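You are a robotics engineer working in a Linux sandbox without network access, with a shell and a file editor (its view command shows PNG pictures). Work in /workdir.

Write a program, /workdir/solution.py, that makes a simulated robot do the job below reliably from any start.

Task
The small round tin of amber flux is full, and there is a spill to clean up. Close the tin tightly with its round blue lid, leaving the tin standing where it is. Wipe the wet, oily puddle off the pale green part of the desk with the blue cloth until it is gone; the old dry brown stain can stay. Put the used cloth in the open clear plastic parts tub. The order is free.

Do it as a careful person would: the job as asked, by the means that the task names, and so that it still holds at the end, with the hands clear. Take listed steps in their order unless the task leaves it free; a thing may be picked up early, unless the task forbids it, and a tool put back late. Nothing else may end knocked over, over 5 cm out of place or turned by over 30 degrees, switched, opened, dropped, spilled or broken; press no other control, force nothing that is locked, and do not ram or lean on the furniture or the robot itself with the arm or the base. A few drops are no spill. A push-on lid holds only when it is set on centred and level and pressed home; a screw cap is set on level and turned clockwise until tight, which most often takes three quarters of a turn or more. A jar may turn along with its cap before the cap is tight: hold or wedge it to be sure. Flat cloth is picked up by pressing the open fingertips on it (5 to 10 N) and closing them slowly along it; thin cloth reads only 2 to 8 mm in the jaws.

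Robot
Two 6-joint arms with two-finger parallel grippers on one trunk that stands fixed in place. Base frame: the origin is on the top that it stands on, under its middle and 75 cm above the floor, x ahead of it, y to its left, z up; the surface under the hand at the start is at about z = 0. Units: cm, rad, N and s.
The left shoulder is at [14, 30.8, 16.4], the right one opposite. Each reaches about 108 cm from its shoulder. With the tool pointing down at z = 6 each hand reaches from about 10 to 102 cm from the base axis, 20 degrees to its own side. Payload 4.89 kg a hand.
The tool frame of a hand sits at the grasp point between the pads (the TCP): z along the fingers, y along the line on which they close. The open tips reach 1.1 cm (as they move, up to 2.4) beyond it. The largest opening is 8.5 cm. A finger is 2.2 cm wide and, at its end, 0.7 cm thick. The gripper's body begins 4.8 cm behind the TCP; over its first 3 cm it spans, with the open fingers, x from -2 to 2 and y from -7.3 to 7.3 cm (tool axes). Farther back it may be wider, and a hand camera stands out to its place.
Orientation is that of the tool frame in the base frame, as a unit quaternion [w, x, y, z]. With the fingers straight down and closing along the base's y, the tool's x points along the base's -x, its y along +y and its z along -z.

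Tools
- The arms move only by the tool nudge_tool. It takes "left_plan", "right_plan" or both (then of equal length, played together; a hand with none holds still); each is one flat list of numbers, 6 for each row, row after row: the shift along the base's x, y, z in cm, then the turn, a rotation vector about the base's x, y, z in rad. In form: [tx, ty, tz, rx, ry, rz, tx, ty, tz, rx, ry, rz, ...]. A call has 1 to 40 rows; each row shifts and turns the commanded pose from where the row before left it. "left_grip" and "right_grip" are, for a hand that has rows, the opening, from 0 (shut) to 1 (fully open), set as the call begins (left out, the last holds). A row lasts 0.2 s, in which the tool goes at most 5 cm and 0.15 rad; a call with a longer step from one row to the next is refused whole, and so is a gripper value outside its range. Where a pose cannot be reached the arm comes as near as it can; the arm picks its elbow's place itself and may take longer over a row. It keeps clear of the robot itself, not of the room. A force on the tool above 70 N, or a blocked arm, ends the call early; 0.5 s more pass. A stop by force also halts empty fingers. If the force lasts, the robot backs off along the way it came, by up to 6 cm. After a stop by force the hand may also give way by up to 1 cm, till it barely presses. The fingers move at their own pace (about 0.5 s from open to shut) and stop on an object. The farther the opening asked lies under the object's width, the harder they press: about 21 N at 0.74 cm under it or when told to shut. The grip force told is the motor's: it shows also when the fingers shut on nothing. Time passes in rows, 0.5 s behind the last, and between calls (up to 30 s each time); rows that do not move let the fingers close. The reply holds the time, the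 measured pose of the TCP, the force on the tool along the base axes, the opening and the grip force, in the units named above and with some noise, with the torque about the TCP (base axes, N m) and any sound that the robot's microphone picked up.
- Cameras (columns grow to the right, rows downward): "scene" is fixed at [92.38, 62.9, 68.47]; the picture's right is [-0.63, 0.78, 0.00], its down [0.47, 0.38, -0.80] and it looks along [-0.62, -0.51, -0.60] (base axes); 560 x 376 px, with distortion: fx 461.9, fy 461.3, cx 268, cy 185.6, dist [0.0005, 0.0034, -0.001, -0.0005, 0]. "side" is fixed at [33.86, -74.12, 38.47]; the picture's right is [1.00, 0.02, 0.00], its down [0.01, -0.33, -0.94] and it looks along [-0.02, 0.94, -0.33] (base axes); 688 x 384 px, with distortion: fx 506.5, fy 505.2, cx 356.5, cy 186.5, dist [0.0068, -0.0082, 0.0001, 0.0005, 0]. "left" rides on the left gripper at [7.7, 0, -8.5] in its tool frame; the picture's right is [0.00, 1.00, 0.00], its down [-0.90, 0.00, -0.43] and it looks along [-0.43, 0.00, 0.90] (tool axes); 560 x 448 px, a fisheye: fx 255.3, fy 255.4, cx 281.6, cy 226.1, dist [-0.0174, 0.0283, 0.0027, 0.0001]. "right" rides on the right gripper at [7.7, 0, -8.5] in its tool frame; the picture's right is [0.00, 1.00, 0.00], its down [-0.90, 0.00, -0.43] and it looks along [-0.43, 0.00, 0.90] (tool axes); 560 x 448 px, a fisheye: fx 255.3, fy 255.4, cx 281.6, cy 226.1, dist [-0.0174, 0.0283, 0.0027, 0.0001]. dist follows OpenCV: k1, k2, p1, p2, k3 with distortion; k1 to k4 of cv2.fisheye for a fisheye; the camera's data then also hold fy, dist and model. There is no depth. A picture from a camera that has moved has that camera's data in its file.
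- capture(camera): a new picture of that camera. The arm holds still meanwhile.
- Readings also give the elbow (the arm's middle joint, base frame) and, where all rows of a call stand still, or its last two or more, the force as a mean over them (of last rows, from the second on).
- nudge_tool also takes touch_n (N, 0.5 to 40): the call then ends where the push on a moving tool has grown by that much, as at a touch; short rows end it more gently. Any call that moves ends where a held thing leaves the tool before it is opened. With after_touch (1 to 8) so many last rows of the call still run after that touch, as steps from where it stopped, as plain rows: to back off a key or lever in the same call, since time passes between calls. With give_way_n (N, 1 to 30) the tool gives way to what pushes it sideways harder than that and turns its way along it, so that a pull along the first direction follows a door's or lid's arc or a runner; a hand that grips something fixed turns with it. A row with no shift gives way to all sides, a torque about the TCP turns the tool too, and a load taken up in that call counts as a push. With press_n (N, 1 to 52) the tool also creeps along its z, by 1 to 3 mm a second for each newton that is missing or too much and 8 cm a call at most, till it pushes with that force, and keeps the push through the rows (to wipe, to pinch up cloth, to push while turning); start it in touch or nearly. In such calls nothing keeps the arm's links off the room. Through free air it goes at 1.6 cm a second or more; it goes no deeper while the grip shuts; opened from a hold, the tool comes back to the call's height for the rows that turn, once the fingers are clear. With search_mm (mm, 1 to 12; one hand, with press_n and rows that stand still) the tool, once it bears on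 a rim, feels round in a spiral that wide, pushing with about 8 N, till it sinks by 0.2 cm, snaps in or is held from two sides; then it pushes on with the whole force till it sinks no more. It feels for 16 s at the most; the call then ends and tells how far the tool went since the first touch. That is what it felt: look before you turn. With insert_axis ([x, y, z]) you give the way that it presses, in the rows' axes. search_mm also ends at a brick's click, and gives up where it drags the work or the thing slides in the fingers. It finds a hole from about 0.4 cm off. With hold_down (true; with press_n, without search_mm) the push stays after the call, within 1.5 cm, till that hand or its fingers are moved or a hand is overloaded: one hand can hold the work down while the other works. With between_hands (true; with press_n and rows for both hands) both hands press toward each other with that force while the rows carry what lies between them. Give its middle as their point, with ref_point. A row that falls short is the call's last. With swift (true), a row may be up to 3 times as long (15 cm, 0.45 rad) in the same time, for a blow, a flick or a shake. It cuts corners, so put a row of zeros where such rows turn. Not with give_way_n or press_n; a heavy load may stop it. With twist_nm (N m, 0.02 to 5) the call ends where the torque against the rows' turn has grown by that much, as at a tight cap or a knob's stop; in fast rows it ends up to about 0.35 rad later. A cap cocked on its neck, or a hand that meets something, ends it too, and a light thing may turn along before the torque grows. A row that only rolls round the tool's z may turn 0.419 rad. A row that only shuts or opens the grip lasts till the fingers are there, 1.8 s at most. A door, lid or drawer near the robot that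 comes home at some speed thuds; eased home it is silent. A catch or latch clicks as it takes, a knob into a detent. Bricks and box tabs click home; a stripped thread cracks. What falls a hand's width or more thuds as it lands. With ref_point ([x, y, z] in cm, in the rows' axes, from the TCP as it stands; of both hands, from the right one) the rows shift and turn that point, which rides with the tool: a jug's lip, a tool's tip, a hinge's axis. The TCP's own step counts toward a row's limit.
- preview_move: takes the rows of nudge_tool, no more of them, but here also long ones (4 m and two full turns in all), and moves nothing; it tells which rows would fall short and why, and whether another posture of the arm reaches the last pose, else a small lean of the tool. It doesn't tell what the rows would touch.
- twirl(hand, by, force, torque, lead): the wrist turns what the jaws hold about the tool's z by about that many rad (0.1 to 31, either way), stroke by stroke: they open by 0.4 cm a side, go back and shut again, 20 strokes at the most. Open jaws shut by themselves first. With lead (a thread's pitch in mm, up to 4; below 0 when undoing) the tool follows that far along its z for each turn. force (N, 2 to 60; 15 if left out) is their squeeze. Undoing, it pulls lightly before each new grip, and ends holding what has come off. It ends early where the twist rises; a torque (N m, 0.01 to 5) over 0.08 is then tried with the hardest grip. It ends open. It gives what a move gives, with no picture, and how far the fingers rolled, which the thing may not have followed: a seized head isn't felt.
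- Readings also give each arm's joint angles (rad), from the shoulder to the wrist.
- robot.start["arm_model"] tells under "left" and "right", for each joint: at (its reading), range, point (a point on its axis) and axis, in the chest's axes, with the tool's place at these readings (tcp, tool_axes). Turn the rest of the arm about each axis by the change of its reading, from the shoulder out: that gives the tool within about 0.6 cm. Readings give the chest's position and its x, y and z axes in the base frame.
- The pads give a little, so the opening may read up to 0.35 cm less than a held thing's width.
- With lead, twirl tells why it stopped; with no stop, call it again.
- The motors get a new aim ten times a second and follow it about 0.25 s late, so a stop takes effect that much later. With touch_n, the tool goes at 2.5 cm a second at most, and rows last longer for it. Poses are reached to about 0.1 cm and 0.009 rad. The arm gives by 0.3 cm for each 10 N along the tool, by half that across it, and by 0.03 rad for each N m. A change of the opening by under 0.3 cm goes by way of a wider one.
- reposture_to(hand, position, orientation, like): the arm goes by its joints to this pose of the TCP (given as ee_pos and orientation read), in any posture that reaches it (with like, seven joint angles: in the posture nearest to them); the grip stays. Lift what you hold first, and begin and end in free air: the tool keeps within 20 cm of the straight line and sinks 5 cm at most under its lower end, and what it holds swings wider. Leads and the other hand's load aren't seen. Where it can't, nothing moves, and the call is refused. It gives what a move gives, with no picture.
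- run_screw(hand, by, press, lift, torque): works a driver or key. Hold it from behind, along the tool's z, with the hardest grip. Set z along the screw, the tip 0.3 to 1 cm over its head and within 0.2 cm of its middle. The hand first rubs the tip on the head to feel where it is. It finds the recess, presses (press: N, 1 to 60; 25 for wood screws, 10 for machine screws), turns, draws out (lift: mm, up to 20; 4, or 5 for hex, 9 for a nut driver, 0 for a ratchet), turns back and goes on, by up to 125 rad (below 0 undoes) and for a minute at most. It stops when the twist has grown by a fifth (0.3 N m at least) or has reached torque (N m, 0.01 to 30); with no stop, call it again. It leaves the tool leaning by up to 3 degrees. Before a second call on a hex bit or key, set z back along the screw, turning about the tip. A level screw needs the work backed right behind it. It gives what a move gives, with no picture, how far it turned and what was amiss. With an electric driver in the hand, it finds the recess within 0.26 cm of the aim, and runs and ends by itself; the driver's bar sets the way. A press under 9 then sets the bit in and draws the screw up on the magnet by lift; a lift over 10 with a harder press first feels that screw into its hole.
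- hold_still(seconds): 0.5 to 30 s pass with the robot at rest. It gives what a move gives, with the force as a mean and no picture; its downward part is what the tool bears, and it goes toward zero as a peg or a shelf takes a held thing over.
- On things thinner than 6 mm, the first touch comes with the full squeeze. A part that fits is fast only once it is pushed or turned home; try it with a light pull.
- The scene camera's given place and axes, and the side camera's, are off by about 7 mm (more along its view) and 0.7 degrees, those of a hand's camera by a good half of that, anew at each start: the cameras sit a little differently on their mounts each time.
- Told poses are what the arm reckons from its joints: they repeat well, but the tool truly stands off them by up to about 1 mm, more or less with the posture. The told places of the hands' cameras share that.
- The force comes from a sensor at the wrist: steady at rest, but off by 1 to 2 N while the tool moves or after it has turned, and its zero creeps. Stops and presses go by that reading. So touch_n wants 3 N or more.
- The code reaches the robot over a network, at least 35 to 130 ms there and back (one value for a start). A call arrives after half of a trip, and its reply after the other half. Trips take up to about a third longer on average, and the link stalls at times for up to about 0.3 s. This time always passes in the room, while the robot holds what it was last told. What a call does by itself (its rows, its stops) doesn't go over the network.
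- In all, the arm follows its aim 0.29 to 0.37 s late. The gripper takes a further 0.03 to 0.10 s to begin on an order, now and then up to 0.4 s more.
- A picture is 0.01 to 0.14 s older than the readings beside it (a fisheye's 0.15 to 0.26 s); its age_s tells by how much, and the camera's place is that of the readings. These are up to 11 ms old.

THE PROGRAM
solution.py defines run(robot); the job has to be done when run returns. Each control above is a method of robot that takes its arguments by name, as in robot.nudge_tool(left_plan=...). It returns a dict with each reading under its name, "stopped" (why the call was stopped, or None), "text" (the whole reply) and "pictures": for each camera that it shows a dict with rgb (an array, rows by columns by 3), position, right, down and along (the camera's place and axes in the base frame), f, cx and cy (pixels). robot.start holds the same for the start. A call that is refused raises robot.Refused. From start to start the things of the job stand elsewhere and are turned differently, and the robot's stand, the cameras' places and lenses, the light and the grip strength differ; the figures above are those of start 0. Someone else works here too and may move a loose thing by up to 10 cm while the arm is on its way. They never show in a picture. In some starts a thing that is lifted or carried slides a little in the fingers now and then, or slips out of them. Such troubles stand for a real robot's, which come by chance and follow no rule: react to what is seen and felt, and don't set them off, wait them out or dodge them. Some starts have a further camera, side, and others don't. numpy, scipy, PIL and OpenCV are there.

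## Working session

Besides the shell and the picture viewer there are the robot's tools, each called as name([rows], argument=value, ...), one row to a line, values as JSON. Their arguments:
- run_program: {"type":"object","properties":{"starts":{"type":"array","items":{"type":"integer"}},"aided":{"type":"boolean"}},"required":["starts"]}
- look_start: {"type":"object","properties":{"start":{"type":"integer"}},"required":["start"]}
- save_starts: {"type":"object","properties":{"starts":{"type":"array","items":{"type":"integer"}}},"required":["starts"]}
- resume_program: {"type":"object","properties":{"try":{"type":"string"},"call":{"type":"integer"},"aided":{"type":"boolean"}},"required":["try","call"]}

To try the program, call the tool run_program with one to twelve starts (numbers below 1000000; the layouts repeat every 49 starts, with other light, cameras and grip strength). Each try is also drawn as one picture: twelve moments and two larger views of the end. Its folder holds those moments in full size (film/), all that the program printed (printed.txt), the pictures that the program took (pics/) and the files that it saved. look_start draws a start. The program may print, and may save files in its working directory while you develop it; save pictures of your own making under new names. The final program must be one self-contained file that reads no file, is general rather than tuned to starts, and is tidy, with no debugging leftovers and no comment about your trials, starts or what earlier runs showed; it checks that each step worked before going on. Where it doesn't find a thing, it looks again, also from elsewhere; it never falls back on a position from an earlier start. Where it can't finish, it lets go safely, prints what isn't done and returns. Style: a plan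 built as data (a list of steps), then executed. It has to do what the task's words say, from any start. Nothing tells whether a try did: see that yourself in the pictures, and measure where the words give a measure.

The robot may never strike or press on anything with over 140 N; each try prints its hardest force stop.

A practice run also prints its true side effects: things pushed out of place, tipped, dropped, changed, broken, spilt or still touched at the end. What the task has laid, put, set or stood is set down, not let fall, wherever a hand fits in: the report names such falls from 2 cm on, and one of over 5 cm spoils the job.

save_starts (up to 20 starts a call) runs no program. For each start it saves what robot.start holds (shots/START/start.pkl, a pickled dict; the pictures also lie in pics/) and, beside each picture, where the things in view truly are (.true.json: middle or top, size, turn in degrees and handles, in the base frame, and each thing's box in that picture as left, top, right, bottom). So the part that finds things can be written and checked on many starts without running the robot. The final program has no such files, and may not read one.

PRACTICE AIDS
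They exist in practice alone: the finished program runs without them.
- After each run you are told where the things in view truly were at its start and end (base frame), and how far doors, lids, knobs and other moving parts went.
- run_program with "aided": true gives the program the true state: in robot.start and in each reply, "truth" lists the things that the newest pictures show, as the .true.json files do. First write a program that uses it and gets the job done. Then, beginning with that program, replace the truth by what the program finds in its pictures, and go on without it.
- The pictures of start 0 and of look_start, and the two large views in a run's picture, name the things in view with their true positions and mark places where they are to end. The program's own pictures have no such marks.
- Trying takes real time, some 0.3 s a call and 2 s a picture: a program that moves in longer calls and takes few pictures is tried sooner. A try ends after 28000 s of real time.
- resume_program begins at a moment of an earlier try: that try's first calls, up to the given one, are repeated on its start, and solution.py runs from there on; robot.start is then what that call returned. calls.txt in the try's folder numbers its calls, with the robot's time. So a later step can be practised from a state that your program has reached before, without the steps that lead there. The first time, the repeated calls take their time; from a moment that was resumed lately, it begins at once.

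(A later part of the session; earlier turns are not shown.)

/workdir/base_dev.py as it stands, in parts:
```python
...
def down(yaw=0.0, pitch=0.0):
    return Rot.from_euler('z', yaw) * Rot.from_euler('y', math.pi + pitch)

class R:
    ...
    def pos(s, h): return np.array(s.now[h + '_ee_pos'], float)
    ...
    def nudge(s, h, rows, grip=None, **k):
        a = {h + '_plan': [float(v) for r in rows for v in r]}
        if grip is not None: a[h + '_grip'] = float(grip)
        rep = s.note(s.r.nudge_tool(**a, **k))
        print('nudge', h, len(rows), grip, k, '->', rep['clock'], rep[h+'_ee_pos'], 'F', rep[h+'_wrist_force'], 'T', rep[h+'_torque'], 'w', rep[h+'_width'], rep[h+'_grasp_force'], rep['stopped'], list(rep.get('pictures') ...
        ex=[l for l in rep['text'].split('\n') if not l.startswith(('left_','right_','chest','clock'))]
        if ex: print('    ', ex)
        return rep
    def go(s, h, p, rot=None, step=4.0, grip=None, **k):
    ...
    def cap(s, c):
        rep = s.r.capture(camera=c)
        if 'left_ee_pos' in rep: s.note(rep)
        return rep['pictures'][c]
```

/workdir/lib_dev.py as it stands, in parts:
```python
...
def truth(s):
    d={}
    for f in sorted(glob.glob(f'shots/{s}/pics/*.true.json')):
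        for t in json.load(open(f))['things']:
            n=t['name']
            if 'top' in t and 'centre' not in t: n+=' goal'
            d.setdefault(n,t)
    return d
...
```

View /workdir/v/a.png

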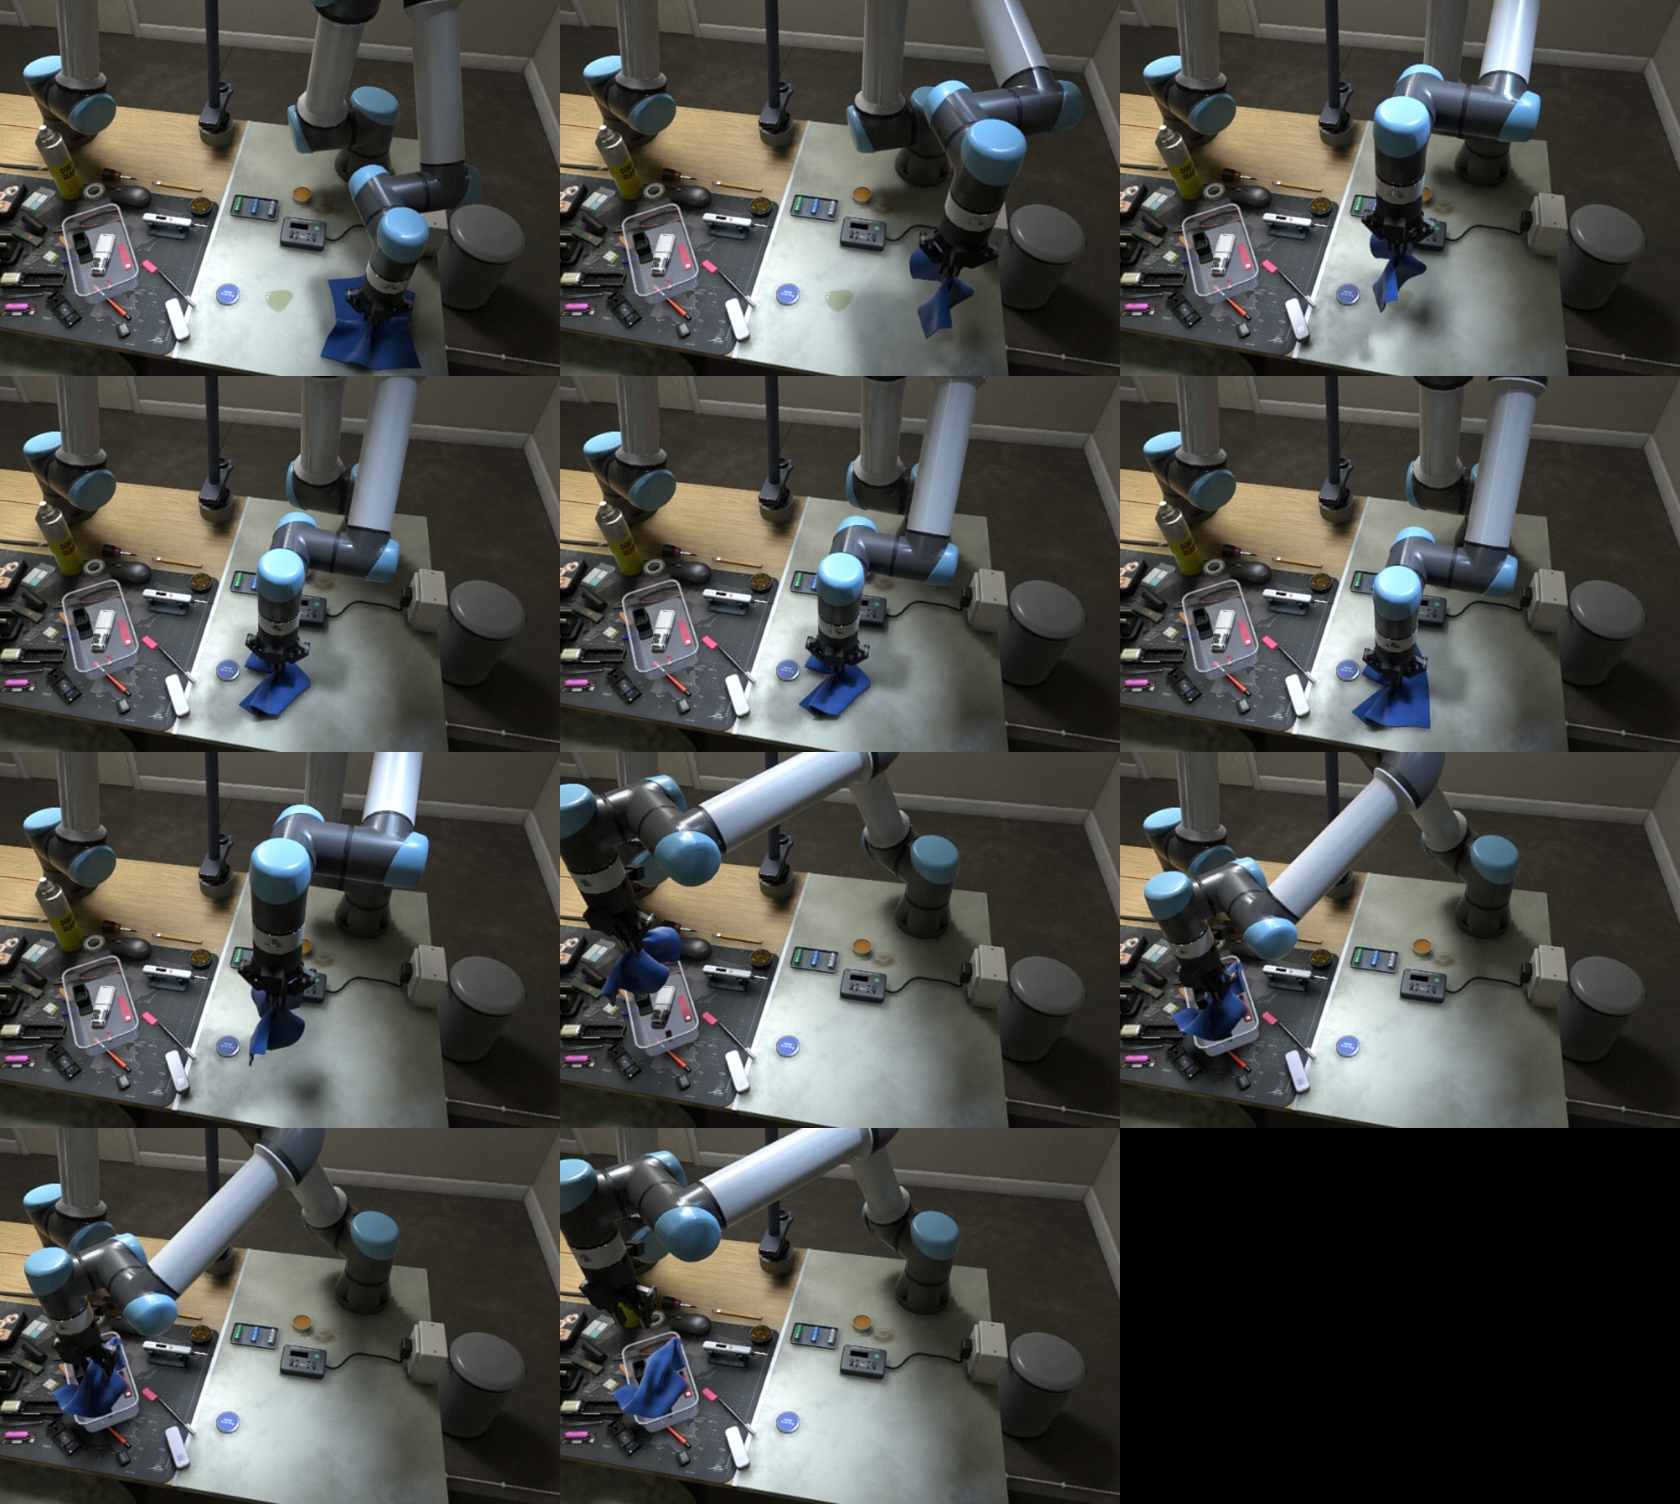

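View /workdir/v/b.png

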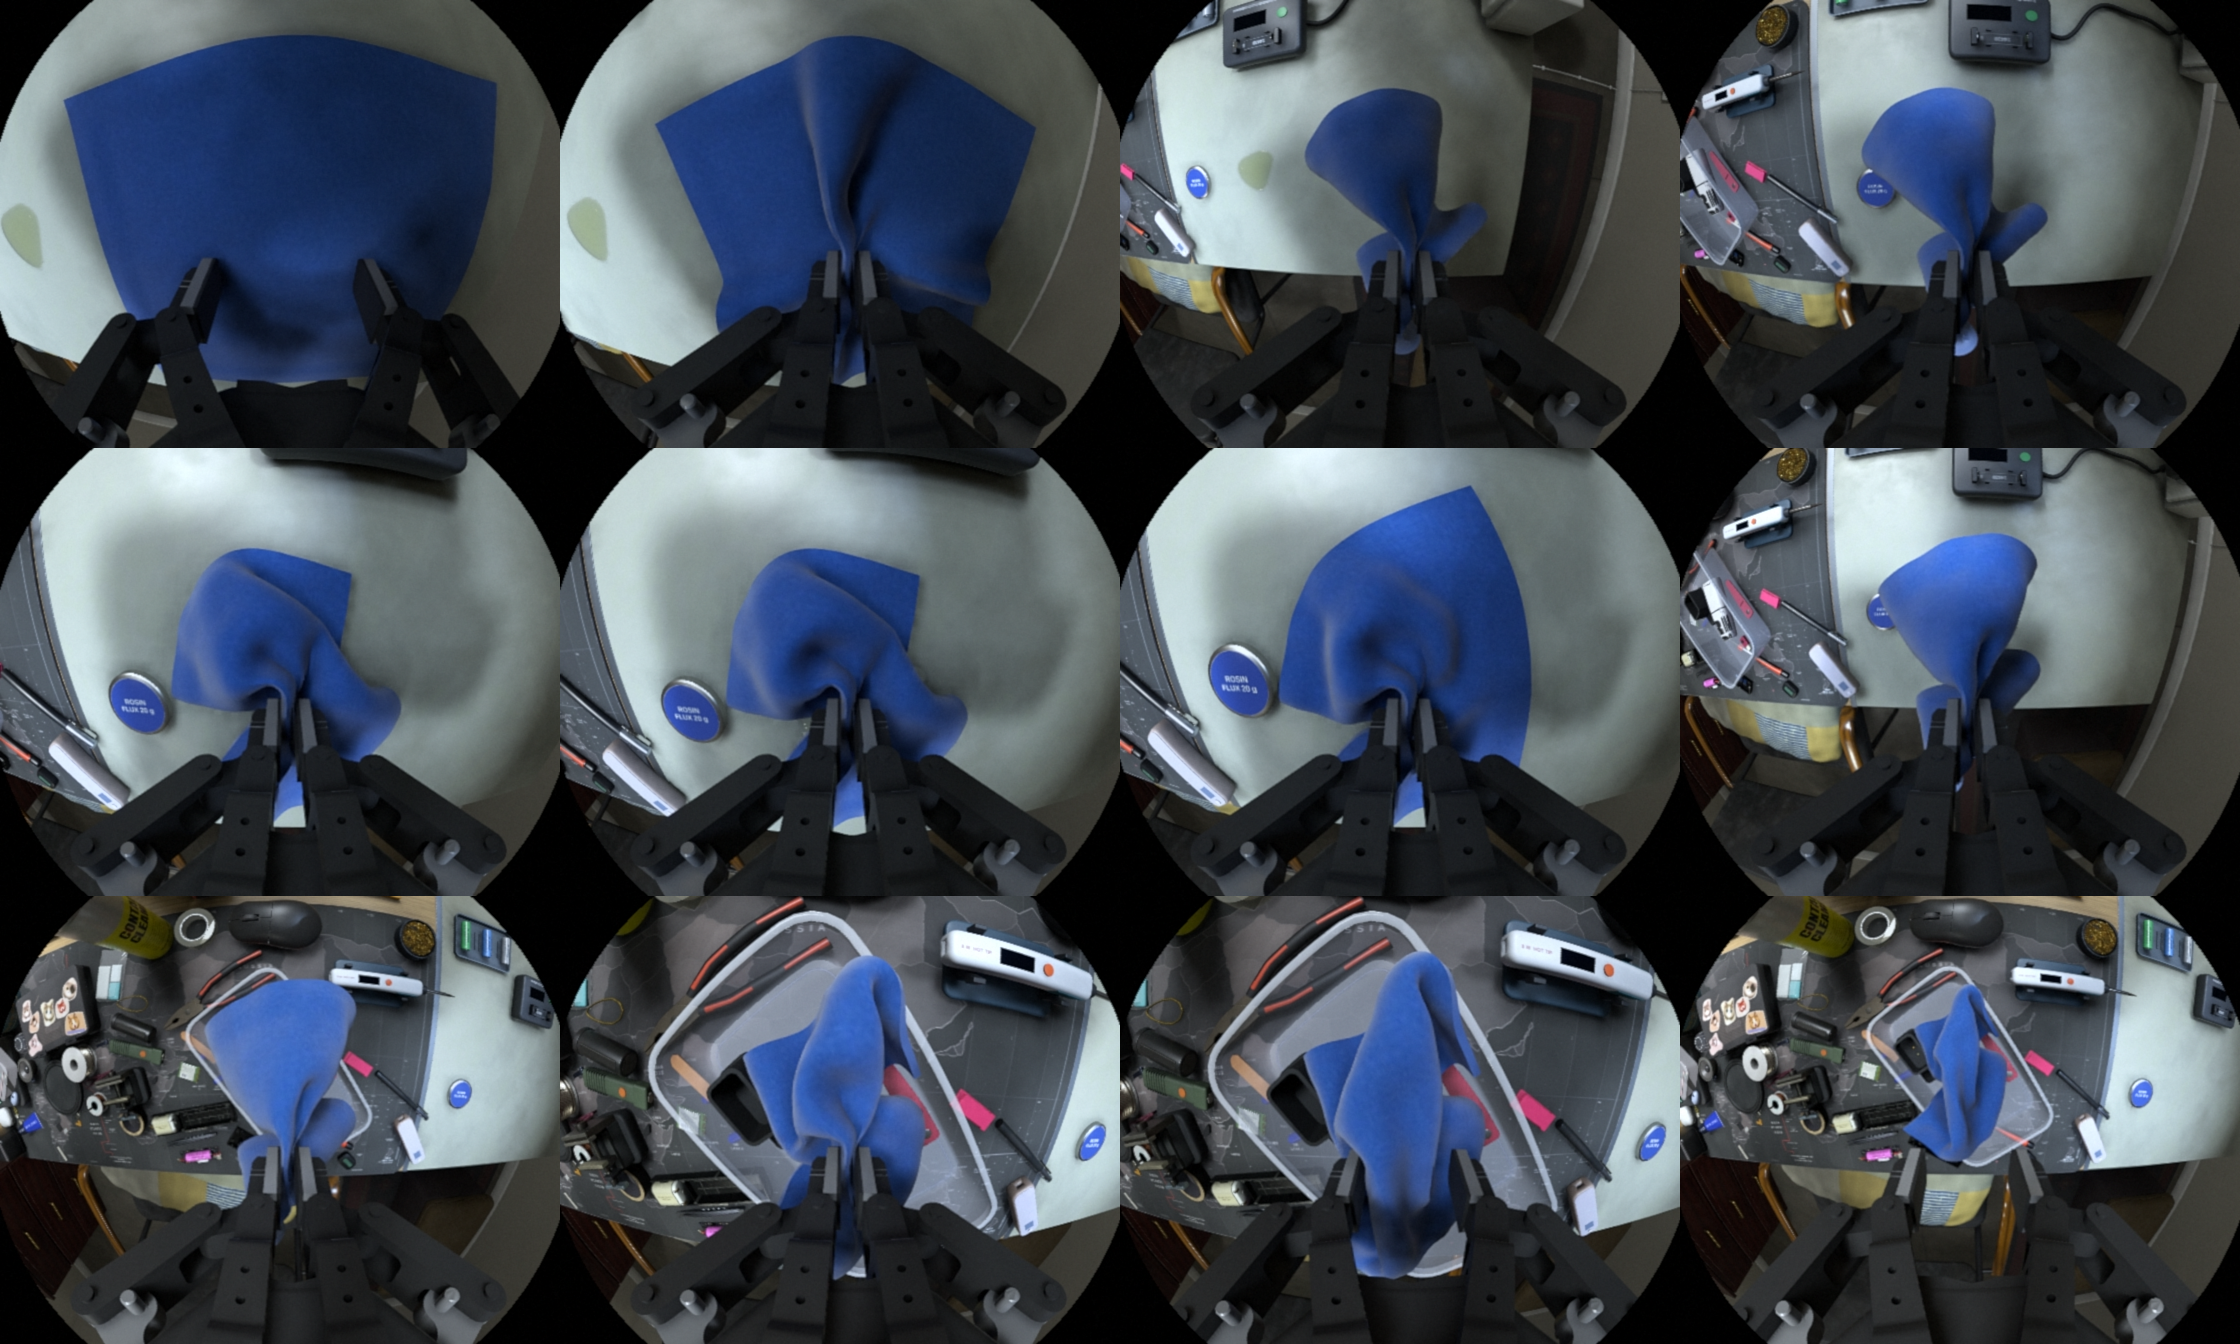

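```bash
cd /workdir; cat base_dev.py > solution.py; cat >> solution.py <<'E'

def run(robot):
    r = R(robot)
    h='right'
    def T(tag):
        print('TRUTH', tag, {k:(r.truth[k]['centre'], r.truth[k].get('tilt')) for k in ('flux tin','flux tin lid','microfibre cloth') if k in r.truth})
    T('start')
    r.go('left', [14, 84, 35], down(1.1))
    r.go(h, [47, -10, 28], down()); r.cap(h)
    r.go(h, [47, 18, 28], down()); r.cap(h)
    r.go(h, [30, 14, 28], down()); r.cap(h); r.cap('scene'); T('survey')
    tin = np.array(r.truth['flux tin']['centre']); lid = np.array(r.truth['flux tin lid']['centre'])
    for yaw,z in ((0.9,14),(-0.9,14),(0,8)):
        r.go(h, [tin[0], tin[1], z], down(yaw)); r.cap(h); T('tin')
    r.go(h, [tin[0], tin[1], 14], down())
    for yaw,z in ((0.9,14),(-0.9,14),(0,6)):
        r.go(h, [lid[0], lid[1], z], down(yaw)); r.cap(h); T('lid')
        lid = np.array(r.truth['flux tin lid']['centre'])
    r.go(h, [lid[0], lid[1], 2.6], down(), grip=0.8)
    r.go(h, [lid[0], lid[1], 0.0], down(), step=0.2, touch_n=4)
    r.nudge(h, [[0,0,0.4,0,0,0],[0]*6])
    r.nudge(h, [[0]*6]*3, grip=0.5); r.cap(h); T('grip')
    r.nudge(h, [[0,0,1,0,0,0]]*5); r.cap(h); T('lift')
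    r.go(h, [tin[0], tin[1], 7], down()); r.cap(h); T('over')
    for k,(dx,dy) in enumerate([(0.5,0),(0,0.5),(0.35,0),(0,0.35),(0.25,0),(0,0.25),(0.15,0),(0,0)]):
        tin = np.array(r.truth['flux tin']['centre']); l = np.array(r.truth['flux tin lid']['centre'])
        p = r.pos(h)+tin-l+[dx,dy,0]
        r.go(h, [p[0], p[1], 4.2], down())
        r.nudge(h, [[0,0,-.15,0,0,0]]*6, touch_n=3)
        rep=r.nudge(h, [[0]*6]*8, press_n=15); r.cap(h); T(('press',dx,dy))
        if 'snap' in rep['text']: break
        r.nudge(h, [[0,0,.4,0,0,0]]*2); r.cap(h); T('up')
    r.nudge(h, [[0]*6]*3, grip=0.75)
    r.nudge(h, [[0,0,1,0,0,0]]*5); r.cap(h); T('end')
E
```

```text
(no output)
```

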